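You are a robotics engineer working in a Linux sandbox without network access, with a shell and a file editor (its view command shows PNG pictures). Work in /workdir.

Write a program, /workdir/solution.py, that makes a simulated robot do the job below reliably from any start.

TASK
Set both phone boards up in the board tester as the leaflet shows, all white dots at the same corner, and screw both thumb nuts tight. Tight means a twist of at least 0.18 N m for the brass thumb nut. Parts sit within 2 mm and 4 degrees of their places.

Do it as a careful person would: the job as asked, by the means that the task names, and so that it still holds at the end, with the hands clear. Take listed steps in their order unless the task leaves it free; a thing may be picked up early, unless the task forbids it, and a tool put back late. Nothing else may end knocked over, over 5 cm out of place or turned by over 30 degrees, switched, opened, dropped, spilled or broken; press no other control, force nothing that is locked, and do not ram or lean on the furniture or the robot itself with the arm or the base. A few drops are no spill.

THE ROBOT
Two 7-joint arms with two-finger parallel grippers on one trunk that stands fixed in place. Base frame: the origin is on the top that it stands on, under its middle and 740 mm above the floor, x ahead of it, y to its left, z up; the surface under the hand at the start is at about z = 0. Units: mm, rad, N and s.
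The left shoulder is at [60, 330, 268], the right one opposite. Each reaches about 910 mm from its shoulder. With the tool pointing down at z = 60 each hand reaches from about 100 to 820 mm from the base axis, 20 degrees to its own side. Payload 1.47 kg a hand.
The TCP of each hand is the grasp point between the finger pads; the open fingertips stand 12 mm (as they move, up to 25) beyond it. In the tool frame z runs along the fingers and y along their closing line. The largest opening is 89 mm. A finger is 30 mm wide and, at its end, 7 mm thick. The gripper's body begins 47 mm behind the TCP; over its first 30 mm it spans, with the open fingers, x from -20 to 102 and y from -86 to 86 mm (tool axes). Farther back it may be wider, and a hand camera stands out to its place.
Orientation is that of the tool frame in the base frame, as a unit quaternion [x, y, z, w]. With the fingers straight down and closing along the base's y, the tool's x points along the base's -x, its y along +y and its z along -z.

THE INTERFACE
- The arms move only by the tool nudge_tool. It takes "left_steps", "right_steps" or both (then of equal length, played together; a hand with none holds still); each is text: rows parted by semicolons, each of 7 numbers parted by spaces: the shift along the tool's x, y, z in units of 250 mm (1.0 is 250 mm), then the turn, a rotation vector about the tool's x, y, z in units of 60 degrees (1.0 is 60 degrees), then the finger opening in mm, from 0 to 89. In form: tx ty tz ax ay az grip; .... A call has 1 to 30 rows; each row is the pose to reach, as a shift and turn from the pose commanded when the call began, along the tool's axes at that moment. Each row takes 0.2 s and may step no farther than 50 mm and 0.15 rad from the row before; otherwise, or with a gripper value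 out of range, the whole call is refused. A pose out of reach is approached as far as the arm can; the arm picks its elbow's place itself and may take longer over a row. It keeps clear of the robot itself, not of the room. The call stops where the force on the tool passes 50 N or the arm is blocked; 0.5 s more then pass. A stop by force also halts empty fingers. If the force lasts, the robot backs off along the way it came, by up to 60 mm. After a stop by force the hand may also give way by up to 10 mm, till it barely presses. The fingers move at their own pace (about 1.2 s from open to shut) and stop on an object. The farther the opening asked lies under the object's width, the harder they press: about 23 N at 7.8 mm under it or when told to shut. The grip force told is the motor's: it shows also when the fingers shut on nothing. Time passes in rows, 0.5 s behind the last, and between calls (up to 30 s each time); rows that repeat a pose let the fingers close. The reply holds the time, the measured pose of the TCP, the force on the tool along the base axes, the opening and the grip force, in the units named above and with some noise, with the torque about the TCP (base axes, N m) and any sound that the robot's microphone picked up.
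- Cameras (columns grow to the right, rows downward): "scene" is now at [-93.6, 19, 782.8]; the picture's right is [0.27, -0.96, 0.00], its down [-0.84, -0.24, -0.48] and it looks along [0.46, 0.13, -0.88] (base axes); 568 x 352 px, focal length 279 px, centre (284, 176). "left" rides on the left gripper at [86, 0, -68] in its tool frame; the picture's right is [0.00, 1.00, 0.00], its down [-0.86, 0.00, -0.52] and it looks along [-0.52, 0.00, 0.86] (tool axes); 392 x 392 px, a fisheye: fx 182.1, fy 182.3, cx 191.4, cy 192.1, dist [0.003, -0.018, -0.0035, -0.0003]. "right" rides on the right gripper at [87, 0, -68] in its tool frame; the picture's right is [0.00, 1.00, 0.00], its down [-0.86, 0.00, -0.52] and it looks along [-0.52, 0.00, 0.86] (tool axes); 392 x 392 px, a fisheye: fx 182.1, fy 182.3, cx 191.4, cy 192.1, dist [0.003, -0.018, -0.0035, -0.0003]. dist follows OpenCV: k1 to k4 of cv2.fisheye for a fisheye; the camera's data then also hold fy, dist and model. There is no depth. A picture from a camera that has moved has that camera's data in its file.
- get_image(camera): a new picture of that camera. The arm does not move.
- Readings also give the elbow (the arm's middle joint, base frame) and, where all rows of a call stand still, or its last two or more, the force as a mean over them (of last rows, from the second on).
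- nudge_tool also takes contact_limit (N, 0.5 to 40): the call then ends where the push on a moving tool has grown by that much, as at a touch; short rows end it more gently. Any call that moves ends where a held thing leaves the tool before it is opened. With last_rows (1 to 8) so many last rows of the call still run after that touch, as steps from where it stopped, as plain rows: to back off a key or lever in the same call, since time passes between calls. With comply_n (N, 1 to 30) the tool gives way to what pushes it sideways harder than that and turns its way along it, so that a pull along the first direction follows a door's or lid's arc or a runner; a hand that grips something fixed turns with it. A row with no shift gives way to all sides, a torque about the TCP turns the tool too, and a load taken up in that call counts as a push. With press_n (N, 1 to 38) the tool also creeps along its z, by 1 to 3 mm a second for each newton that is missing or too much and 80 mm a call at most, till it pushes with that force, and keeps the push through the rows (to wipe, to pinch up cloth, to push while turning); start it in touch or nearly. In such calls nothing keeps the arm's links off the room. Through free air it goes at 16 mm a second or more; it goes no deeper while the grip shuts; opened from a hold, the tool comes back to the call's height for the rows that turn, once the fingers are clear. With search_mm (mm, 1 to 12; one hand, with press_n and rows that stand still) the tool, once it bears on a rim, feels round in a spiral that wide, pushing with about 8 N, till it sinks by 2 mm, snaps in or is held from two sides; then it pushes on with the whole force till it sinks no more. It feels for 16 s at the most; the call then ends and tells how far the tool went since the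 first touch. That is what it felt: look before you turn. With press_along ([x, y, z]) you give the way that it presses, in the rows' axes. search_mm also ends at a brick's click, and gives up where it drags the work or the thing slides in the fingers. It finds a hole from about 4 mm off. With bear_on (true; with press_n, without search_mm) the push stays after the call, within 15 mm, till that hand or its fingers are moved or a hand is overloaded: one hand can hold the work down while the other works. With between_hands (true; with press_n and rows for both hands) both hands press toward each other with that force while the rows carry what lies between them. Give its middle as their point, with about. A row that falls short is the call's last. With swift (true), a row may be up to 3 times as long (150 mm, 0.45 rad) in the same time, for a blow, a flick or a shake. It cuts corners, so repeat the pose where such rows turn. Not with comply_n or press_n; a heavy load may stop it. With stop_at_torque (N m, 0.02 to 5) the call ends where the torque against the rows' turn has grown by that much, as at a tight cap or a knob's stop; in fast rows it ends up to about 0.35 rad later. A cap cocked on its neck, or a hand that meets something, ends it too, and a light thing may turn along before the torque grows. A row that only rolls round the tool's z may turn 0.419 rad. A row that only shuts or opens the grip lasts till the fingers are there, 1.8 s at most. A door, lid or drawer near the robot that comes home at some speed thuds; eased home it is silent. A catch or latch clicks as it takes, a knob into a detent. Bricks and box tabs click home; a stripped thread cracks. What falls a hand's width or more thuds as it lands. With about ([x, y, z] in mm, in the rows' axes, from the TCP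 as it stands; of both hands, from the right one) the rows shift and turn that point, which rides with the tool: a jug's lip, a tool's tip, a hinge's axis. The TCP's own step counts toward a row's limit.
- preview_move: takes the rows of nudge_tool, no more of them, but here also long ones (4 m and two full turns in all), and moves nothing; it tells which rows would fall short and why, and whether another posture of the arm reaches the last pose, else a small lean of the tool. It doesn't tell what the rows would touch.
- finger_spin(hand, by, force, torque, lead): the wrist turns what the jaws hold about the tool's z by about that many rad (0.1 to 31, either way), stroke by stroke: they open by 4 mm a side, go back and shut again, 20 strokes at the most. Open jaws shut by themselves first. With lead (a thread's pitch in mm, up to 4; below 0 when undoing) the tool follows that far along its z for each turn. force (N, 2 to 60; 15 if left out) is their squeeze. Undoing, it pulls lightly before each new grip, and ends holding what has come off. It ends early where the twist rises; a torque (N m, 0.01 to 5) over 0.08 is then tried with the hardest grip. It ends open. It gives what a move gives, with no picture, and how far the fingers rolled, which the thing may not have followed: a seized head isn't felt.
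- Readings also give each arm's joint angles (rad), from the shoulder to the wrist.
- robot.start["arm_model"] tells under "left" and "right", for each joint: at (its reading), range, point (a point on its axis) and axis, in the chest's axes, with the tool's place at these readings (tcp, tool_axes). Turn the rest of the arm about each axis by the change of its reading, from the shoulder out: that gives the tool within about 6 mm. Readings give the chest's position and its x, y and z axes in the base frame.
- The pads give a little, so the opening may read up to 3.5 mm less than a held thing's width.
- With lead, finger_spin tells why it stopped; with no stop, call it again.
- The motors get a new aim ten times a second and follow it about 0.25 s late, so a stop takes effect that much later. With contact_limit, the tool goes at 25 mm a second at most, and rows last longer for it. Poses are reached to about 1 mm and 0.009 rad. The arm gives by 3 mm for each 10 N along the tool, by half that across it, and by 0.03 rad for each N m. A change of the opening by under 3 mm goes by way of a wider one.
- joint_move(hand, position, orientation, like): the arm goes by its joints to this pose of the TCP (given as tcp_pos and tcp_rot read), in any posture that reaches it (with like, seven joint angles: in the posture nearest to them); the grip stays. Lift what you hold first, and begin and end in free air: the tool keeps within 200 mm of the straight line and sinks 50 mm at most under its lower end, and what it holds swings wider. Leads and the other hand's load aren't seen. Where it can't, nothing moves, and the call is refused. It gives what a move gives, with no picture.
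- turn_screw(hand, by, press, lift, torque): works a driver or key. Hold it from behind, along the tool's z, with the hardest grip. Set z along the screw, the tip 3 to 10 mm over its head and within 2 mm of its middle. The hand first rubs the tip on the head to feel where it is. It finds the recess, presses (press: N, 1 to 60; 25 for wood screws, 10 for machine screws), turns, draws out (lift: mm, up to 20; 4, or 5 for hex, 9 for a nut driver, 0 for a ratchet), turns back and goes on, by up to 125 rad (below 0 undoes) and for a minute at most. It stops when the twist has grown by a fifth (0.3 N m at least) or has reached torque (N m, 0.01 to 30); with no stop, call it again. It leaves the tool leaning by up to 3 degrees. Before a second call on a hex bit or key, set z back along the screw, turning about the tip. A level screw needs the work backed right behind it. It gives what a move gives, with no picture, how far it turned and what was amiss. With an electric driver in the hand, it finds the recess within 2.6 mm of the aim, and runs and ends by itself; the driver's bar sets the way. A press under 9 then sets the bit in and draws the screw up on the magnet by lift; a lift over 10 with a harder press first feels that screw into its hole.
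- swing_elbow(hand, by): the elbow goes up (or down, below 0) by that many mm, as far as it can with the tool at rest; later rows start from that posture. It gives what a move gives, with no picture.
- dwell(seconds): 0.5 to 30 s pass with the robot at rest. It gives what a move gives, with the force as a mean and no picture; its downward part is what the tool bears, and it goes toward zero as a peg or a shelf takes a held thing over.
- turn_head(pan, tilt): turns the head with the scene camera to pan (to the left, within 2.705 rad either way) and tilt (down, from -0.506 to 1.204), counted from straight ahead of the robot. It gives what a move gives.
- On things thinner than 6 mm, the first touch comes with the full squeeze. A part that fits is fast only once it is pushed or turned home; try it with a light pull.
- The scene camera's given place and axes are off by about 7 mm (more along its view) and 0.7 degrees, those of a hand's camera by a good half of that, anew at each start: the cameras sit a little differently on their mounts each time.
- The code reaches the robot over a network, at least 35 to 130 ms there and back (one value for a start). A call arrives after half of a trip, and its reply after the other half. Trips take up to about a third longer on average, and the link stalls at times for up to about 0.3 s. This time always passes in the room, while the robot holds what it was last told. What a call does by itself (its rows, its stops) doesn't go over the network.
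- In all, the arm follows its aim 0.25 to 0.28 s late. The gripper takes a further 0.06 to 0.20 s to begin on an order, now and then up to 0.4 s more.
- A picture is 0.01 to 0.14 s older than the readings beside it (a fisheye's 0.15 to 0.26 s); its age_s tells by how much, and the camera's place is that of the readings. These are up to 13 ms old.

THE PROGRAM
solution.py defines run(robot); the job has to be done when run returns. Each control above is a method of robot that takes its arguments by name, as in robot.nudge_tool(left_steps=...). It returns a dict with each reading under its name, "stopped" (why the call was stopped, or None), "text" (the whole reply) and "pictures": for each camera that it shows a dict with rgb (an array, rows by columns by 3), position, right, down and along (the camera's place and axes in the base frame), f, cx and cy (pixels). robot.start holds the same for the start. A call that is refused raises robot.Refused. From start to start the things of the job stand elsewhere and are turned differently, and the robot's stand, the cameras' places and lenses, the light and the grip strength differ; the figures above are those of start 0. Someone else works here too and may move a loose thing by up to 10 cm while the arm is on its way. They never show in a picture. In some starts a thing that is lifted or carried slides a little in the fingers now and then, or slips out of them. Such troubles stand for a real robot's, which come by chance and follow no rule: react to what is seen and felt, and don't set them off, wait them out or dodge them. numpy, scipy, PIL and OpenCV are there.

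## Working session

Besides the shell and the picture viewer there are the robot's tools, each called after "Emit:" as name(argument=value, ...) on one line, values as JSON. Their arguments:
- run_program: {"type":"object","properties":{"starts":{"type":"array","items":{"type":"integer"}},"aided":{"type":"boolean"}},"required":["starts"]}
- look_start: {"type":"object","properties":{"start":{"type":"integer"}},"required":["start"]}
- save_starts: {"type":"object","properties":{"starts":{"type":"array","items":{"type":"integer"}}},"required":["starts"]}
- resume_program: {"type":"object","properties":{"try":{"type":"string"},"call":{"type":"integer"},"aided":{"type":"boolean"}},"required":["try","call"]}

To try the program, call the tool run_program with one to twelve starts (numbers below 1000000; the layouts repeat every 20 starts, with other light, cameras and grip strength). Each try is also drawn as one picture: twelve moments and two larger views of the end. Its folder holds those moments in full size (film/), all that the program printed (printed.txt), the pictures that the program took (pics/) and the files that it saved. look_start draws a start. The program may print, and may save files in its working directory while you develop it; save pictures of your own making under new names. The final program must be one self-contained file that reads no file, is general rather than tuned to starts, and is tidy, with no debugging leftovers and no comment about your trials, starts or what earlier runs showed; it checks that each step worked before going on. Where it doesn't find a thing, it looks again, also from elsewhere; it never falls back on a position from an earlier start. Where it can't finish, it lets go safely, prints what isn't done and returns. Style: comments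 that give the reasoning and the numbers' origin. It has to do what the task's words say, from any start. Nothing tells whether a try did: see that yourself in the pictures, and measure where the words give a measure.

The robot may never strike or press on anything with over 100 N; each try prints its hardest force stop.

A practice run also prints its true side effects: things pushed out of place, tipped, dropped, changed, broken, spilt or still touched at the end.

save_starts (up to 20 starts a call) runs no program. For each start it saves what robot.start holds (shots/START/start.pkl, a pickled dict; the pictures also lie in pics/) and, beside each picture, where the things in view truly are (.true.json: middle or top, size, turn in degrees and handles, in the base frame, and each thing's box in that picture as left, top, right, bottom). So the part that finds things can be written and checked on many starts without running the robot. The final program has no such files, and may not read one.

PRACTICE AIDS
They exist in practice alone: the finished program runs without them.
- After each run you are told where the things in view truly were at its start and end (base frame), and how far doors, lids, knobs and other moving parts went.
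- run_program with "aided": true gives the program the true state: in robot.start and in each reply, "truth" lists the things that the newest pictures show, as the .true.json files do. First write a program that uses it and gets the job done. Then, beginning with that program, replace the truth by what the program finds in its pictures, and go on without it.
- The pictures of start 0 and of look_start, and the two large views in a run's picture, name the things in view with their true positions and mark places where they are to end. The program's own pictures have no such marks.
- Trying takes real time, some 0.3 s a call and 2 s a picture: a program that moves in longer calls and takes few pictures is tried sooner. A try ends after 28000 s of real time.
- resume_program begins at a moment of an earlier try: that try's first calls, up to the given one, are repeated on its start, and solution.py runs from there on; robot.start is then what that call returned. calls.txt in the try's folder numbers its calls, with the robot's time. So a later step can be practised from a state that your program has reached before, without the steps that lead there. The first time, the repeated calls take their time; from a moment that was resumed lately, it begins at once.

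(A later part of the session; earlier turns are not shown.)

```bash
cd /workdir; cat src/a_head.py; cat src/c_arm.py
```

```text
"""Set both phone boards up in the board tester and screw its two thumb nuts tight.

The leaflet's order is: black locating plate, green signal board, orange pin plate, blue
logic board, red pressure plate, two brass nuts. All white dots lie at one corner and the
boards' narrow tabs point away from it.

Things are found by colour in the hand cameras' pictures and then measured by fitting their
edges. Each part is looked at again just before it is taken, in the hand just before it is
set down, and in its place afterwards; a part that is not where it belongs is taken again.
What has slipped out of the fingers is searched for; a nut that has tipped over is stood up,
and a part that has landed upside down is turned over by passing it to the other hand.

Units are mm, rad and N. A pose is a 4 x 4 matrix in the base frame.
"""
from dataclasses import dataclass

import cv2
import numpy as np
from scipy.ndimage import gaussian_filter1d, map_coordinates
from scipy.optimize import least_squares
from scipy.spatial.transform import Rotation

UP = np.array([0.0, 0.0, 1.0])
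inv = np.linalg.inv
norm = np.linalg.norm
rad = np.radians


class Setback(Exception):
    """A step did not work out; a fresh look and another attempt may mend it."""


class Missing(Exception):
    """A thing was not found within reach, although the whole bench was searched."""


class Unfinished(Exception):
    """The job cannot go on."""


# ---------------------------------------------------------------------------- geometry

def wrap(angle):
    return (angle + np.pi) % (2 * np.pi) - np.pi


def pose(place=(0, 0, 0), turn=(0, 0, 0)):
    """The pose with this position and rotation vector."""
    result = np.eye(4)
    result[:3, :3] = Rotation.from_rotvec(np.array(turn, float)).as_matrix()
    result[:3, 3] = place
    return result


def level(place, yaw):
    return pose(place, (0, 0, yaw))


def shifted(frame, by):
    return pose(by) @ frame


def at_height(frame, z):
    return shifted(frame, (0, 0, z - frame[2, 3]))


def apply(frame, points):
    return np.asarray(points, float) @ frame[:3, :3].T + frame[:3, 3]


def turn_of(frame):
    return Rotation.from_matrix(frame[:3, :3]).as_rotvec()


def yaw_of(frame):
    return np.arctan2(frame[1, 0], frame[0, 0])


def tilt_of(frame):
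    return np.arccos(np.clip(frame[2, 2], -1, 1))


def apart(a, b):
    """The horizontal distance of two poses."""
    return norm(a[:2, 3] - b[:2, 3])


def close(a, b, distance, angle):
    step = inv(a) @ b
    return norm(step[:3, 3]) < distance and norm(turn_of(step)) < angle


def turn_between(a, b):
    """The shortest rotation vector that takes unit vector a to b."""
    axis = np.cross(a, b)
    if norm(axis) < 1e-9:
        return np.zeros(3) if a @ b > 0 else np.array([np.pi, 0, 0])
    return axis / norm(axis) * np.arctan2(norm(axis), a @ b)


FLIP = pose(turn=(np.pi, 0, 0))


def tool_pose(place, yaw, lean=(0, 0, 0)):
    """Fingers down, camera side toward yaw, then leant by a rotation vector in tool axes."""
    return level(place, yaw) @ FLIP @ pose(turn=lean)


def yaw_and_lean(tool):
    lean = turn_between(-UP, tool[:3, 2])
    upright = pose(turn=-lean) @ tool
    return yaw_of(upright), upright[:3, :3].T @ lean


# ---------------------------------------------------------------------------- the things
# A part's frame lies in the middle of its underside, z up, with the white dot toward
# (-x, -y). The sizes were measured in calibrated close-ups and by touch.

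def box(x0, x1, y0, y1):
    return np.array([(x0, y0), (x1, y0), (x1, y1), (x0, y1)], float)


def disc(x, y, radius, count=16):
    angle = np.arange(count) * 2 * np.pi / count
    return np.c_[x + radius * np.cos(angle), y + radius * np.sin(angle)]


def edge_points(polygon, top, depth, spacing, inset=0.0):
    """Rows of (x, y, z, outward normal x, y, depth of the side face below that edge)."""
    rows = []
    for a, b in zip(polygon, np.roll(polygon, -1, axis=0)):
        length = norm(b - a)
        way = (b - a) / length
        count = max(1, round((length - 2 * inset) / spacing))
        for s in inset + (np.arange(count) + 0.5) / count * (length - 2 * inset):
            rows.append([*(a + way * s), top, way[1], -way[0], depth])
    return np.array(rows)


def ring_points(x, y, radius, top, depth=0.0, count=10):
    normals = disc(0, 0, 1, count)
    return np.c_[normals * radius + (x, y), np.full(count, top), normals, np.full(count, depth)]


@dataclass(eq=False)
class Shape:
    name: str
    colour: str
    outline: np.ndarray     # counter-clockwise
    top: float              # height of the main upper face
    edges: np.ndarray       # see edge_points
    patches: list           # (colour, polygon) painted over the main colour
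    seat: float = 0.0       # height of the underside in the finished stack
    dot: tuple = None

    @property
    def width(self):
        return np.ptp(self.outline[:, 1])

    @property
    def length(self):
        return np.ptp(self.outline[:, 0])


POST_X = 48.0
POST_TOP = 58.0
THREAD_TOP = 52.0
BASE_TOP = 20.0
DOT_RADIUS = 3.5


def plate(name, colour, width, top, seat, patches=()):
    outline = box(-60, 60, -width / 2, width / 2)
    dot = (-54.2, 6 - width / 2)
    edges = [edge_points(outline, top, top, 3.5, inset=4), ring_points(*dot, DOT_RADIUS, top),
             ring_points(POST_X, 0, 3.4, top), ring_points(-POST_X, 0, 3.4, top)]
    edges += [edge_points(polygon, top, 0, 3.5, inset=1) for _, polygon in patches]
    return Shape(name, colour, outline, top, np.vstack(edges), list(patches), seat, dot)


def board(name, colour, seat, chips):
    """A 1.2 mm board with chips 1.5 high. These end only 1 mm from its long sides, where
    the two edges would blur into one, so those stretches are left out."""
    outline = np.array([(-31, -13), (31, -13), (31, 3), (19, 3), (19, 13), (-31, 13)], float)
    rim, edges, patches = edge_points(outline, 1.2, 1.2, 1.5, inset=1), [], []
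    for chip_colour, x0, x1 in chips:
        rim = rim[(rim[:, 0] < x0 - 1.5) | (rim[:, 0] > x1 + 1.5)]
        patches.append((chip_colour, box(x0, x1, -12, 12)))
        points = edge_points(patches[-1][1], 2.7, 1.5, 2, inset=1.5)
        edges.append(points[np.abs(points[:, 3]) > 0.5])
    return Shape(name, colour, outline, 1.2, np.vstack([rim, *edges]), patches, seat)


def underside(shape, colour, height):
    """The same part lying upside down, on its chips or on its pocket's walls."""
    outline = shape.outline[::-1] * (1, -1)
    windows = [patch for patch in shape.patches if patch[0] is None]
    edges = [edge_points(outline, height, shape.top, shape.width / 14, inset=shape.width / 12)]
    edges += [edge_points(polygon, height, 0, 3.5, inset=1) for _, polygon in windows]
    edges += [ring_points(x, 0, 3.4, height) for x in (-POST_X, POST_X) if shape.dot]
    return Shape(shape.name, colour, outline, height, np.vstack(edges), windows)


# The base's rounded rim shows as an edge 1 mm under its top.
BASE = Shape("tester base", "grey", box(-75, 75, -45, 45), BASE_TOP,
             np.vstack([edge_points(box(-74.85, 74.85, -44.85, 44.85), 19, 19, 4, inset=2),
                        ring_points(-66.8, -36.2, DOT_RADIUS, BASE_TOP)]),
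             [(None, box(-64, 64, -30, 30))], dot=(-66.8, -36.2))
LOCATING = plate("locating plate", "black", 52, 6.0, 20.0)
SIGNAL = board("signal board", "green", 26.0, [("grey", -22, -6.1), ("grey", 0.1, 12)])
PIN = plate("pin plate", "orange", 44, 6.0, 29.0)
LOGIC = board("logic board", "blue", 35.0, [("copper", -20, -8.1), ("black", -3, 11)])
PRESSURE = plate("pressure plate", "red", 40, 8.0, 38.0, [(None, box(-14, 14, -7, 7))])
STACK = [LOCATING, SIGNAL, PIN, LOGIC, PRESSURE]
BOARDS = [SIGNAL, LOGIC]
CHIP_TOP = 2.7
UNDERSIDE = {shape: underside(shape, colour, height) for shape, colour, height in (
    (LOCATING, "black", 9.0), (SIGNAL, "bare green", CHIP_TOP), (PIN, "orange", 9.0),
    (LOGIC, "blue", CHIP_TOP), (PRESSURE, "red", 8.0))}

# The nut is a knurled head on a narrower hub. Its top face ends 0.6 mm short of the knurl.
NUT_RADIUS, NUT_HEIGHT, HUB_RADIUS, HUB_HEIGHT, BORE_RADIUS = 13.0, 15.0, 8.0, 6.0, 3.1
HEAD_HEIGHT, HEAD_MIDDLE = NUT_HEIGHT - HUB_HEIGHT, (HUB_HEIGHT + NUT_HEIGHT) / 2
NUT = Shape("thumb nut", "brass", disc(0, 0, NUT_RADIUS), NUT_HEIGHT,
            np.vstack([ring_points(0, 0, NUT_RADIUS - 0.6, NUT_HEIGHT, HEAD_HEIGHT, 40),
                       ring_points(0, 0, BORE_RADIUS, NUT_HEIGHT, count=12)]),
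            [(None, disc(0, 0, 4))], seat=46.0)
NUT_ON_HEAD = Shape(NUT.name, NUT.colour, NUT.outline, NUT_HEIGHT,
                    np.vstack([ring_points(0, 0, NUT_RADIUS - 0.6, HEAD_HEIGHT, HEAD_HEIGHT, 30),
                               ring_points(0, 0, HUB_RADIUS - 0.4, NUT_HEIGHT, HUB_HEIGHT, 30),
                               ring_points(0, 0, BORE_RADIUS, NUT_HEIGHT, count=12)]), NUT.patches)

# The leaflet is a sheet 420 wide that leans back by 1 in 2 up to a height of 265.
LEAFLET_HALF, LEAFLET_SLOPE, LEAFLET_TOP = 210.0, 0.5, 265.0


def fingertip(opening):
    """How far the fingertips stand beyond the TCP. They swing on 55 mm links; the formula
    fits touches on the table at openings from 15 to 89 within 0.3 mm."""
    return 25.5 - 55 + np.sqrt(55 ** 2 - (opening / 2 - 8.5) ** 2)


def finger_corners(opening, side):
    """Corners, in the tool frame, of a hull round one finger and its links."""
    tip, pad = fingertip(opening), opening / 2
    section = [(pad, tip), (pad + 8, tip), (pad + 14, tip - 35), (pad + 42, -47), (pad, -47)]
    return np.array([(x, side * y, z) for x in (-15, 15) for y, z in section])


# Corners of the gripper's body with its camera, and of the whole open hand.
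BODY = np.array([(x, y, z) for x in (-38, 38) for y in (-65, 65) for z in (-47, -250)]
                + [(102, y, z) for y in (-25, 25) for z in (-47, -95)], float)
HAND = np.vstack([BODY, finger_corners(89, 1), finger_corners(89, -1)])

# ---------------------------------------------------------------------------- moving

OPEN = 89.0
HOVER = 100.0   # with the TCP this high, fingertips and load pass 10 mm over the posts
TOUCH = 4.0     # N; well over the force reading's noise, and harmless to a bare board
THREAD_PITCH = 1.0      # of the M6 posts
TIGHT = 0.3             # N m; the 0.18 asked for, with a wide margin
ENOUGH = 0.22           # N m; a weak grip (17 N) slips on the knurl at about 0.25


def line(start, end, turn=None, stride=40.0, swing=0.12):
    """Tool poses from start to end, a stride and a swing apart at most. These stay a fifth
    under a row's limits. The yaw changes by turn, or else the short way round."""
    (yaw, lean), (end_yaw, end_lean) = yaw_and_lean(start), yaw_and_lean(end)
    turn = wrap(end_yaw - yaw) if turn is None else turn
    shift = end[:3, 3] - start[:3, 3]
    count = int(max(norm(shift) / stride, np.hypot(turn, norm(end_lean - lean)) / swing)) + 1
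    return [tool_pose(start[:3, 3] + shift * s, yaw + turn * s, lean + (end_lean - lean) * s)
            for s in np.arange(1, count + 1) / count]


class Arm:
    """One arm with its hand and camera. Every move starts from the measured pose."""

    def __init__(self, robot, side):
        self.robot, self.side = robot, side
        self.sign = 1 if side == "left" else -1
        self.shoulder = np.array([60.0, 330.0 * self.sign])
        self.reply = robot.start
        self.opening = OPEN
        self.mount = inv(self.tool) @ camera_pose(robot.start["pictures"][side])
        self.correction = np.eye(4)
        self.calibrated = False
        self.leaflet = None

    def reading(self, name):
        return self.reply[f"{self.side}_{name}"]

    @property
    def tool(self):
        turn = Rotation.from_quat(self.reading("tcp_rot")).as_rotvec()
        return pose(self.reading("tcp_pos"), turn)

    @property
    def gap(self):
        return self.reading("finger_gap")

    def view(self, picture):
        return View(picture, self.mount, self.correction, self.gap)

    def look(self):
        self.play([self.tool])      # a picture is up to 0.26 s old: let the arm come to rest
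        return self.view(self.robot.get_image(camera=self.side)["pictures"][self.side])

    def rows(self, poses):
        """The poses as rows, their rotation vectors running on past half a circle."""
        rows, turn = [], np.zeros(3)
        for item in poses:
            step = inv(self.tool) @ item
            short = turn_of(step)
            around = short * (1 - 2 * np.pi / (norm(short) + 1e-9))
            turn = around if norm(turn) > 2 and short @ turn < 0 else short
            values = (*step[:3, 3] / 250, *turn / rad(60), self.opening)
            rows.append(" ".join(f"{value:.6f}" for value in values))
        return {f"{self.side}_steps": ";".join(rows)}

    def play(self, poses, **options):
        """Run through the poses; returns why the robot stopped early, or None. Twenty rows
        a call keep each call's turn under half a circle."""
        for first in range(0, len(poses), 20):
            batch = poses[first:first + 20]
            self.reply = self.robot.nudge_tool(**self.rows(batch), **options)
            if self.reply["stopped"]:
                return self.reply["stopped"]
            if not close(self.tool, batch[-1], 9, 0.028):
                return "it fell short"
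        return None

    def move(self, poses):
        reason = self.play(poses)
        if reason:
            raise Setback(f"the {self.side} arm stopped: {reason}")

    def grip(self, opening):
        self.opening = float(np.clip(opening, 0, OPEN))
        self.play([self.tool])

    def holds(self, width):
        """The pads give, so the opening may read up to 3.5 mm under the thing's width."""
        return -4.5 < self.gap - width < 2.5 and self.reading("finger_force") > 5

    def rise(self, z=HOVER):
        """Straight up. A call also ends where something leaves the fingers, so it is repeated."""
        for _ in range(3):
            if self.tool[2, 3] < z - 3:
                self.play(line(self.tool, at_height(self.tool, z), stride=15.0))
        if self.tool[2, 3] < z - 10:
            raise Setback(f"the {self.side} hand does not come up")

    def feel(self, end, limit=TOUCH):
        """Creep to a pose and tell whether something was touched. At 1.5 mm a row the stop's
        delay of 0.25 s adds 2 mm, which the arm's give turns into 6 N."""
        return bool(self.play(line(self.tool, end, stride=1.5), contact_limit=limit))

    def steer(self, end):
        """One step toward a pose. The joints stick and then jump by almost a millimetre, so
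        it takes out only part of the sideways miss, and none of a small one."""
        shift = end[:3, 3] - self.tool[:3, 3]
        turn = turn_of(end @ inv(self.tool))
        shift[:2] *= 0.6 if norm(shift[:2]) > 0.3 else 0
        turn *= 0.6 * (np.abs(turn) > 0.004)
        aim = pose(self.tool[:3, 3] + shift, turn) @ pose(turn=turn_of(self.tool))
        return self.play(line(self.tool, aim, stride=2.0), contact_limit=2 * TOUCH)

    def approach(self, end, fall=9.0):
        """Come down on a pose, or till something is met; the last steps are of 3 mm, since
        joints that keep moving one way jump least."""
        if not self.play(line(self.tool, shifted(end, fall * UP), stride=5.0), contact_limit=TOUCH):
            for height in np.arange(fall - 3, -1, -3):
                if self.steer(shifted(end, height * UP)):
                    break

    def settle(self, end, within):
        """Get within so many mm of a pose, as far as a few more steps can."""
        for _ in range(6):
            if close(self.tool, end, within, 0.012) or self.steer(end):
                break

    def press(self, search=0):
        """Press down lightly, for 2 s or till feeling round so many mm has found a hole."""
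        rows = self.rows([self.tool] * (2 if search else 10))
        down = (self.tool[:3, :3].T @ -UP).tolist()
        self.reply = self.robot.nudge_tool(**rows, press_n=8, press_along=down,
                                           **({"search_mm": search} if search else {}))

    def spin(self, by, torque):
        """Turn the nut between the fingers, for a minute at most, and tell whether the twist
        rose to this torque."""
        self.reply = self.robot.finger_spin(hand=self.side, by=by, torque=torque,
                                            lead=THREAD_PITCH * np.sign(by))
        self.opening = self.gap
        return "rose to the torque" in self.reply["text"]

    def clearance(self, tool):
        """The room between the hand and the leaflet, which is too light to be felt."""
        x, y, z = apply(inv(self.leaflet) @ tool, HAND).T
        in_front = (LEAFLET_SLOPE * z - x).min() / np.hypot(1, LEAFLET_SLOPE)
        # Its ends are found less well than its foot: 30 mm are added there.
        return max(in_front, y.min() - LEAFLET_HALF - 30, -y.max() - LEAFLET_HALF - 30,
                   z.min() - LEAFLET_TOP)

    def lift_elbow(self):
        """The elbow sinks as the wrist is turned to and fro, from 560 till near 370 the
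        shoulder is at the end of its range; it does not come up again by itself."""
        if self.reading("elbow")[2] < 440 and abs(self.twist(self.tool)) < 2:
            self.reply = self.robot.swing_elbow(hand=self.side, by=120)

    def bearing(self, tool):
        return np.arctan2(*(tool[:2, 3] - self.shoulder)[::-1])

    def twist(self, tool):
        """About what the last joint reads at this pose; it ends at 175 degrees either way."""
        return wrap(yaw_and_lean(tool)[0] - self.bearing(tool))

    def route(self, end):
        """Up, across and down to a pose, high enough to clear the leaflet and turning the way
        that the wrist allows. Returns the legs as (from, to, turn), or None if out of reach."""
        start = self.tool
        short = wrap(yaw_and_lean(end)[0] - yaw_and_lean(start)[0])
        wrist = (self.sign * self.reading("joint angles")[6]
                 - wrap(self.bearing(end) - self.bearing(start)))
        for turn in sorted((short, short - 2 * np.pi * np.sign(short)),
                           key=lambda turn: abs(wrist + turn)):
            if abs(wrist + turn) > rad(240):    # more than the elbow could make up for
                continue
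            for z in np.arange(HOVER, 330, 20):
                up, over = (at_height(item, max(z, item[2, 3])) for item in (start, end))
                if all(self.clearance(item) > 20 for item in line(up, over, turn)):
                    break
            legs = [(start, up, None), (up, over, turn), (over, end, None)]
            poses = [item for leg in legs for item in line(*leg, stride=150, swing=0.6)]
            if "every row is in reach" in self.robot.preview_move(**self.rows(poses))["text"]:
                return legs
        return None

    def travel(self, end):
        legs = self.route(end)
        if legs is None:
            raise Setback(f"the {self.side} arm cannot get there")
        self.move([item for leg in legs for item in line(*leg, stride=30)])

    @property
    def wound(self):
        """Passing through a straight shoulder or wrist can leave the third or the fifth joint
        half a turn round, and much of the bench is then out of reach."""
        return np.abs(self.reading("joint angles"))[[2, 4]].max() > 2.2

    def park(self):
        """Go out of the other arm's way, and unwind there. A move by the joints may sink by
        50 mm, so it is made that high over the leaflet's top."""
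        rest = tool_pose((300, 480 * self.sign, LEAFLET_TOP + 55), -np.pi / 2 * self.sign)
        if apart(self.tool, rest) > 30:
            if self.route(rest):
                self.travel(rest)
            else:
                self.rise(rest[2, 3])
                self.play(line(self.tool, rest))
        if self.wound or apart(self.tool, rest) > 30:
            self.reply = self.robot.joint_move(
                hand=self.side, position=rest[:3, 3].tolist(),
                orientation=Rotation.from_rotvec(turn_of(rest)).as_quat().tolist(),
                like=self.robot.start[f"{self.side}_joint angles"])
            if self.wound or apart(self.tool, rest) > 30:
                raise Setback(f"the {self.side} arm does not get out of the way")
```

```bash
cd /workdir; sed -n 1,460p src/d_job.py
```

```text
# ---------------------------------------------------------------------------- grips

LEVELS = (0.0, 9.0, 17.0)       # the mat, a wooden rest, and a riser on that
DEPTH = 6.0                     # the fingertips go so far under a part; a riser leaves them 8
PLAY = 10.0                     # the fingers open so much wider than what they are to take
UPRIGHT = rad(25)               # a nut that is let go leaning less than this falls upright
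# A leaning hand clears the table up to these leans; a positive lean raises the camera.
TAKING_LEANS = rad((-20, -10, 0, 15, 30))
SETTING_LEANS = (rad(-20), rad(62))


def grip_pose(tips, yaw, lean, width):
    """The tool's pose with its fingertips at this point."""
    return tool_pose(tips, yaw, (0, lean, 0)) @ pose((0, 0, -fingertip(width)))


def grips(shape, face):
    """For each way to hold a part that lies with this face up: its cost, the tool's pose in
    the face's frame, and whether the next step can be done with it.

    A board goes into its pocket held in the middle, where the walls leave a gap. A part that
    is to be passed to the other hand is held near an end. The other grips are for a part that
    lies close beside something, or so near an arm's own foot that the wrist has no room."""
    def grip(yaw, x, lean, width):
        tips = (x, 0, 15 * np.sin(lean) - DEPTH)    # a leaning finger's lower corner counts
        return level((0, 0, 0), yaw) @ grip_pose(tips, 0, lean, width)

    is_board = shape in BOARDS
    for yaw in (0, np.pi):
        for x in (0, -19, 19) if is_board else (0, -22, -44, 22, 44):
            for lean in rad((0, 15, 30, 45)):
                if face is shape:
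                    serves = x == lean == 0 if is_board else x <= 0
                else:
                    serves = x != 0 and lean == 0
                yield abs(x) / 8 + 11 * lean, grip(yaw, x, lean, shape.width), serves
        for x in (0, -8, 8) if is_board else ():
            yield 2 + abs(x) / 8, grip(yaw + np.pi / 2, x, 0, shape.length), False


def nut_grips(where):
    """(cost, tool pose) for each way to take a nut. The fingertips go 4 mm past its head's
    middle, or 7 if it is upright, which leaves it room to slide on its way to the post.

    A nut that has tipped over is held across the way it leans, so that leaning the hand
    rights it. Its cost is the tilt that will be left once it is set down. It may be held off
    the fingers' middle, which keeps them off whatever it leans against."""
    def across(yaw, lean, aside=0, depth=4):
        axes = tool_pose((0, 0, 0), yaw, (0, lean, 0))
        tips = apply(where, HEAD_MIDDLE * UP) + apply(axes, (aside, 0, depth))
        tips[2] = max(tips[2], 15 * abs(np.sin(lean)))      # a finger's corner is on the mat
        return grip_pose(tips, yaw, lean, NUT.width)

    tilt, heading = tilt_of(where), np.arctan2(where[1, 2], where[0, 2])
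    if tilt < UPRIGHT:
        return [(0, across(yaw, 0, depth=7)) for yaw in rad(np.arange(0, 360, 20))]
    options = []
    for sign, yaw in ((1, heading), (-1, heading + np.pi)):
        for lean in TAKING_LEANS:
            needed = sign * tilt + lean
            left = abs(needed - np.clip(needed, *SETTING_LEANS))
            options += [(8 * left + 2 * abs(lean) + abs(needed) + abs(aside) / 5,
                         across(yaw, lean, aside)) for aside in (0, -9, 9)]
    return options


def stood_up(nut):
    """The upright pose with the nut's head at the same place."""
    return level(apply(nut, HEAD_MIDDLE * UP) - HEAD_MIDDLE * UP, 0)


def viewpoint(arm, tool, where, shape):
    """The hovering pose, turned like this tool pose, that has the camera over the thing:
    from there its outline is a clean silhouette and the fingers hide little of it."""
    camera = apply(inv(where), (tool @ arm.mount)[:3, 3])[:2]
    limit = np.minimum(shape.outline.max(0), (50, 15))
    shift = where[:3, :2] @ (np.clip(camera, -limit, limit) - camera)
    return at_height(shifted(tool, shift), max(HOVER, tool[2, 3] + 25))


def hull(shape, where, margin=0.0):
    outline = shape.outline * (1 + margin / norm(shape.outline, axis=1, keepdims=True))
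    return apply(where, [(x, y, z) for x, y in outline for z in (0, shape.top)])


def span(shape, held):
    """The width that a thing with this pose in the tool frame has between the fingers."""
    return np.ptp(hull(shape, held)[:, 1])


def grounded(views, shape, where):
    """Blur makes a height taken from apparent size err by a millimetre or so. A thing that
    lies flat within 2 mm of a level is taken to lie on it. Returns that pose, or None."""
    for z in LEVELS:
        if abs(where[2, 3] - z) < 2 and tilt_of(where) < 0.03:
            return fit_edges(views, shape, level((*where[:2, 3], z), yaw_of(where)), FLAT).where
    return None


def between_pads(shape, held):
    """A thing's pose in the tool frame once the pads have squared and centred it."""
    held = held.copy()
    if shape is not NUT:
        across = held[:3, np.argmax(np.abs(held[1, :2]))]
        square = turn_between(across, np.array([0, np.sign(across[1]), 0]))
        held[:3, :3] = pose(turn=square)[:3, :3] @ held[:3, :3]
    return shifted(held, (0, -apply(held, shape.top / 2 * UP)[1], 0))


class Load:
    """What a hand holds. The camera shows a held thing up to 3 mm from where it is, so its
    pose is taken from before the grasp, and the pictures only tell how far it has slid."""

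    def __init__(self, shape, held):
        self.shape = shape
        self.held = between_pads(shape, held)   # its pose in the tool frame
        self.seen = self.held                   # the same as the last picture showed it
        self.width = span(shape, self.held)

    def note(self, view):
        """Take note of how it looks when it has just been taken."""
        starts = [view.tool @ shifted(self.held, (x, 0, 0)) for x in (0, -2, 2)]
        fit = best_fit([view], self.shape, starts, JUST_TAKEN)
        if fit.good and close(view.tool @ self.held, fit.where, 5, 0.1):
            self.seen = inv(view.tool) @ fit.where

    def follow(self, view):
        """Follow a slide between the pads; returns the fit."""
        starts = [shifted(view.tool @ self.seen, -z * UP) for z in (0, 2, 4, 6)]
        fit = best_fit([view], self.shape, starts, IN_HAND)
        if fit.good:
            seen = inv(view.tool) @ fit.where
            self.held = between_pads(self.shape, seen @ inv(self.seen) @ self.held)
            self.seen = seen
        return fit


def fingertips(tool, width):
    """Points spread over the ends of the two open fingers at this pose."""
    return apply(tool, [(x, side * ((width + PLAY) / 2 + y), fingertip(width))
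                        for side in (1, -1) for x in (-15, 0, 15) for y in (0, 3.5, 7)])


def clutter(view, tips, floor):
    """The share of these points that would come down on something higher than the floor on
    which the thing lies. Only the mat and the rests' wood have known heights."""
    pixels = view.project(np.c_[tips[:, :2], np.full(len(tips), max(floor, LEVELS[1] / 2))])
    mat, wood = (likeness(view.colours(pixels), name) > 0.4 for name in ("mat", "wood"))
    free = mat | (wood & (np.maximum(tips[:, 2], floor + 4) > LEVELS[1]))
    return np.mean(~free & view.shows(pixels))


def meeting(arm):
    """Where a hand holds a part out to the other: level, the camera on top, over the middle
    of the bench and so high that a plate hanging from it passes over the posts."""
    return tool_pose((330, 0, 190), -arm.sign * np.pi / 2, (0, np.pi / 2, 0))


# ---------------------------------------------------------------------------- the job

BENCH = (70, 660, -380, 590)    # x and y limits of what the hands can work on
REACH = 700.0                   # from the shoulder, with the fingers down
SUPPORT = {LOCATING: BASE, SIGNAL: LOCATING, PIN: BASE, LOGIC: PIN, PRESSURE: BASE, NUT: BASE}
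SETBACKS = 20                   # so many failed attempts in all, and the job is given up
BOUTS = 7                       # a nut needs 40 to 45 rad, and a bout of turning gives 15 to 18
SPIN_TWIST = 1.3                # strokes of 2.6 rad from here keep the wrist in mid-range


class Job:
    def __init__(self, robot):
        self.robot = robot
        self.arms = [Arm(robot, "left"), Arm(robot, "right")]
        self.arm = None         # the one at work; the other is parked
        self.overviews = [arm.view(robot.start["pictures"][arm.side]) for arm in self.arms]
        self.leaflet = None
        self.tester = None      # its pose when it was last seen
        self.tester_lost = False
        self.close_ups = []     # the views of what is being handled
        self.last_seen = {}     # for each thing's name, where to look first
        self.homes = {}         # for each shape, where it can be put back
        self.load = None
        self.failed = []        # where the fingertips were when a grasp came to nothing
        self.shaken = False     # whether something may have knocked the topmost board askew
        self.stacked = 0        # how many parts of the stack have been seen in place
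        self.started = set()    # the posts (by their x) that have a nut on them
        # The turning that is left, as (post, torque). A nut that is tightened alone levers the
        # pressure plate's other end up by 8 mm, so the first is only run halfway down till
        # the second holds that end. Since each loads the other, the second is tried again.
        self.turns = [(-POST_X, None), (POST_X, TIGHT), (-POST_X, TIGHT), (POST_X, ENOUGH)]

    # ------------------------------------------------------------------------ the arms

    def other(self, arm):
        return self.arms[arm is self.arms[0]]

    def choose(self, options, arms=None):
        """Of options(arm), a list of (cost, tool poses), the cheapest that an arm can do. The
        left arm comes first; the right one serves for what lies beyond its reach."""
        if self.arm:
            self.arm.lift_elbow()
        for arm in arms or self.arms:
            ranked = []
            for cost, poses in options(arm):
                room = min(arm.clearance(item) for item in poses)
                if room < 6 or any(norm(item[:2, 3] - arm.shoulder) > REACH
                                   or apply(item, BODY)[:, 2].min() < 5 for item in poses):
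                    continue
                # A wrist near the end of its range drags the elbow down into a cramped posture.
                twist = max(abs(arm.twist(item)) for item in poses)
                turn = abs(arm.twist(poses[0]) - arm.twist(arm.tool))
                cost += max(30 - room, 0) / 4 + 3 * max(twist - 1.9, 0) + turn / 4
                ranked.append((cost, poses))
            if ranked:
                self.other(arm).park()
                self.arm = arm
            for _, poses in sorted(ranked, key=lambda item: item[0]):
                if all(arm.route(item) for item in poses):
                    return poses
        raise Setback("no hand can get there")

    def look_at(self, shape, where, z=HOVER, turn=None, leans=(0, 20, 40), arms=None):
        """A view of a thing from above, with the wrist turned as near to turn as may be."""
        def options(arm):
            for twist in np.arange(-2.4, 2.5, 0.3):
                wanted = arm.twist(arm.tool) if turn is None else turn * arm.sign
                for lean in rad(leans):
                    tool = tool_pose(where[:3, 3], arm.bearing(where) + twist, (0, lean, 0))
                    yield (3 * abs(twist - wanted) + 6 * lean,
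                           [at_height(viewpoint(arm, tool, where, shape), z)])
        station, = self.choose(options, arms)
        self.arm.travel(station)
        return self.arm.look()

    # ------------------------------------------------------------------------ finding

    def locate_leaflet(self):
        score, where = max((find_leaflet(view) for view in self.overviews),
                           key=lambda item: item[0])
        if score < 0.3:
            raise Unfinished("the leaflet was not found, so the hands cannot keep clear of it")
        self.leaflet = where
        for arm in self.arms:
            arm.leaflet = where

    def allowed(self, places):
        """On the bench, and not where the leaflet's drawings or an arm's foot would show."""
        x, y, _ = np.moveaxis(apply(inv(self.leaflet), places), -1, 0)
        feet = np.min([norm(places[..., :2] - arm.shoulder, axis=-1) for arm in self.arms], axis=0)
        return (~((x > -5) & (np.abs(y) < LEAFLET_HALF + 15 + x)) & (feet > 85)
                & (places[..., 0] > BENCH[0]) & (places[..., 0] < BENCH[1])
                & (places[..., 1] > BENCH[2]) & (places[..., 1] < BENCH[3]))

    def spot(self, view, shape, area, z):
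        """Scored sightings in a view, leaving out a nut that is on its post already."""
        if shape is NUT:
            for post in self.started:
                view.hide(hull(NUT, self.tester @ pose((post, 0, NUT.seat)), 6))
        return [item for item in spot(view, shape, area, z, self.allowed) if item[0] > 0.25]

    def survey(self, turn):
        """New overviews of the bench, from four places high over it."""
        self.overviews = []
        for place in ((250, -130), (440, -80), (430, 280), (230, 130)):
            try:
                self.overviews.append(self.look_at(NUT, level((*place, 0), 0), 260, turn,
                                                   leans=(20, 40), arms=[self.arm or self.arms[0]]))
            except Setback:
                continue

    def sightings(self, shape):
        """Places where a thing may lie, likeliest first. When those are used up, the bench
        is surveyed again, and then once more with the hand turned."""
        if shape.name in self.last_seen:
            yield self.last_seen[shape.name]
        faces = [shape]
        for turn in (None, -0.8, 0.8):
            if turn:
                self.survey(turn)
                faces = [shape, UNDERSIDE[shape]] if shape in BOARDS else faces
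            found = [item for view in self.overviews for face in faces
                     for item in self.spot(view, face, BENCH, 20 if face is shape else 5)]
            tried = []
            for _, where in sorted(found, key=lambda item: -item[0]):
                if len(tried) <= len(faces) and all(apart(where, other) > 50 for other in tried):
                    tried.append(where)
                    yield where

    def examine(self, view, shape, near):
        """Measure a thing that is expected near a pose but may have been moved by 100 mm.
        It lies on the mat, on its rest or on the tester. Returns its pose, or None."""
        x, y, z = near[:3, 3]
        for height in (0,) if shape is BASE else sorted((0, 17, 35), key=lambda h: abs(h - z)):
            found = self.spot(view, shape, (x - 140, x + 140, y - 140, y + 140), height + shape.top)
            for _, rough in sorted(found, key=lambda item: apart(item[1], near)):
                if shape is NUT:
                    return rough
                fit = measure([view], shape, rough)
                if believable(view, shape, fit):
                    where = grounded([view], shape, fit.where)
                    return fit.where if where is None else where
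        return None

    def find_tester(self):
        for where in self.sightings(BASE):
            try:
                view = self.look_at(BASE, where, 200, 1.8, (10, 25), self.arm and [self.arm])
            except Setback:
                continue
            where = self.examine(view, BASE, where)
            if where is not None:
                self.tester = self.last_seen[BASE.name] = at_height(where, 0)
                self.tester_lost = False
                return view
        raise Missing("the tester was not found")

    def calibrate(self):
        """Find the camera's true place on the hand from views of the tester from all round."""
        views = [self.find_tester()]
        views += [self.look_at(BASE, self.tester, HOVER, turn, (10, 25), [self.arm])
                  for turn in (1.8, 0, -1.8)]
        fit = fit_edges(views, BASE, self.tester, FLAT, (8, 5, 3, 2, 1.5, 1.5), calibrate=True)
        if fit.quality < 0.78:
            raise Setback("the views of the tester do not agree")
        self.arm.correction = self.arm.correction @ fit.correction
        self.arm.calibrated = True
        self.tester = self.last_seen[BASE.name] = fit.where

    def measure_stack(self, view, shape):
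        """The tester's pose, taken from what this shape is to rest on or be guided by. Also
        tells whether the tester stood where the view was aimed."""
        expected = self.tester
        fit = fit_edges([view], BASE, expected, UNMOVED)
        if not fit.good or fit.quality < 0.75:
            where = self.examine(view, BASE, expected)
            if where is None:
                self.tester_lost = True
                raise Setback("the tester is not where it was seen")
            fit = fit_edges([view], BASE, where, ANY_HEIGHT)
        self.tester = self.last_seen[BASE.name] = at_height(fit.where, 0)
        if not close(self.tester, expected, 15, 0.15):
            return self.tester, False
        support = SUPPORT[shape]
        if support is not BASE:
            fit = fit_edges([view], support, fit.where @ pose(support.seat * UP), FLAT)
        if not fit.good:
            raise Setback(f"the {support.name} could not be measured")
        return fit.where @ pose(-support.seat * UP), True

    def inspect(self, shape):
        """Look at the tester from above. Returns the view and the tester's pose."""
        def options(arm):
            for yaw in (0, np.pi):
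                touch = self.tester @ grip_pose(shape.seat * UP, yaw, 0, 0)
                yield 0, [viewpoint(arm, touch, self.tester, BASE), touch]

        for _ in range(3):
            self.arm.travel(self.choose(options, [self.arm])[0])
            view = self.arm.look()
            stack, steady = self.measure_stack(view, shape)
            if steady:
                return view, stack
        raise Setback("the tester does not keep its place")

    # ------------------------------------------------------------------------ handling

    def doubt(self, view, shape, where, tool):
        """A cost for fingers that would come down on something, or near where they failed."""
        tips = fingertips(tool, span(shape, inv(tool) @ where))
        failures = sum(max(1 - norm(tips[:, None] - item, axis=2).min(1).max() / 15, 0)
                       for item in self.failed)
        return 30 * clutter(view, tips, hull(shape, where)[:, 2].min()) + 20 * failures

    def take(self, shape, where, tool, slack):
        """Grasp and lift a thing; the fingers may be stopped up to slack short of this pose."""
        arm = self.arm
        width = span(shape, inv(tool) @ where)
        arm.grip(width + PLAY)
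        arm.approach(shifted(tool, 15 * UP))
        self.failed.append(fingertips(tool, width))
        # The fingertips reach farther as they close, and would then press on the ground and
        # drag it along. So they feel for it that much deeper first, and keep just 0.7 mm of
        # it (2 N), to be sure of a board's thin edge.
        lowest = shifted(tool, (fingertip(arm.opening) - fingertip(width)) * UP)
        short = max(arm.tool[2, 3] - lowest[2, 3] - 0.7, 0) if arm.feel(lowest) else 0
        if short > slack:
            raise Setback(f"the fingers met something on the way to the {shape.name}")
        arm.settle(shifted(tool, short * UP), 0.8)
        arm.grip(width - 8)
        if not arm.holds(width):
            raise Setback(f"the fingers did not close on the {shape.name}")
        self.failed.pop()
        self.load = Load(shape, inv(arm.tool) @ where)
        self.load.note(arm.look())
        for view in self.overviews:
            view.hide(hull(shape, where, 12))
        arm.rise()
        self.check_hold()

    def check_hold(self):
        if not self.arm.holds(self.load.width):
            raise Setback(f"the {self.load.shape.name} slipped out of the fingers")

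    def let_go(self):
        self.last_seen[self.load.shape.name] = self.arm.tool @ self.load.held
        self.arm.grip(self.load.width + PLAY)
        self.load = None
        self.arm.rise(max(HOVER, self.arm.tool[2, 3] + 20))
        self.arm.grip(OPEN)

    def aim(self, place):
        """Carry the held thing to the tester and measure both. The tester is seen just as the
        thing was before the grasp, so the camera's errors mostly cancel. Returns the tool
        pose that sets the thing at this place."""
        arm, load, shape = self.arm, self.load, self.load.shape
        for _ in range(3):
            target = self.tester @ place @ inv(load.held)
            arm.travel(viewpoint(arm, target, self.tester, SUPPORT[shape]))
            view = arm.look()
            self.check_hold()
            fit = load.follow(view)
            if not fit.good:
                raise Setback(f"the {shape.name} is not in the hand as it should be")
            view.hide(hull(shape, fit.where))
            stack, steady = self.measure_stack(view, shape)
            if steady:
                target = stack @ place @ inv(load.held)
                arm.move(line(arm.tool, at_height(target, arm.tool[2, 3])))
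                return target
        raise Setback("the tester does not keep its place")

    def free_spots(self, size):
        """(cost, place) for a few patches of bare mat, of about this radius, near the hand."""
        bare = False
        for view in self.overviews + self.close_ups:
            places, image, seen = view.plan(BENCH, 0, 4.0)
            bare = bare | (seen & (likeness(image, "mat") > 0.3))
        bare = cv2.medianBlur((bare & self.allowed(places)).astype(np.uint8), 3)
        room = cv2.distanceTransform(np.pad(bare, 1), cv2.DIST_L2, 3)[1:-1, 1:-1] * 4.0

        def within(point, distance):
            return np.maximum(distance - norm(places[..., :2] - point, axis=2), 0)

        # The hand reaches about 130 mm sideways at the height of the posts and the leaflet,
        # and its wrist is cramped within 280 mm of the trunk or of a shoulder.
        cramped = [within(point, 280) for point in ((0, 0), *(arm.shoulder for arm in self.arms))]
        cost = (np.maximum(size + 35 - room, 0) + norm(places - self.arm.tool[:3, 3], axis=2) / 25
                + (within(self.tester[:2, 3], 200) + sum(cramped)
                   + np.maximum(apply(inv(self.leaflet), places)[..., 0] + 130, 0)) / 3)
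        cost[(room < size + 5) | (within(self.arm.shoulder, REACH - 60) == 0)] = np.inf
        cost += 20 * (within(self.arms[0].shoulder, REACH - 60) == 0)   # it does most of the work
        for _ in range(3):
            cell = np.unravel_index(np.argmin(cost), cost.shape)
            if np.isfinite(cost[cell]):
                yield cost[cell], places[cell]
            cost[norm(places - places[cell], axis=2) < 80] = np.inf

    def put_back(self):
        """Set the load down where it came from or, failing that, on the bare mat and as nearly
        upright as the hand can lean."""
```

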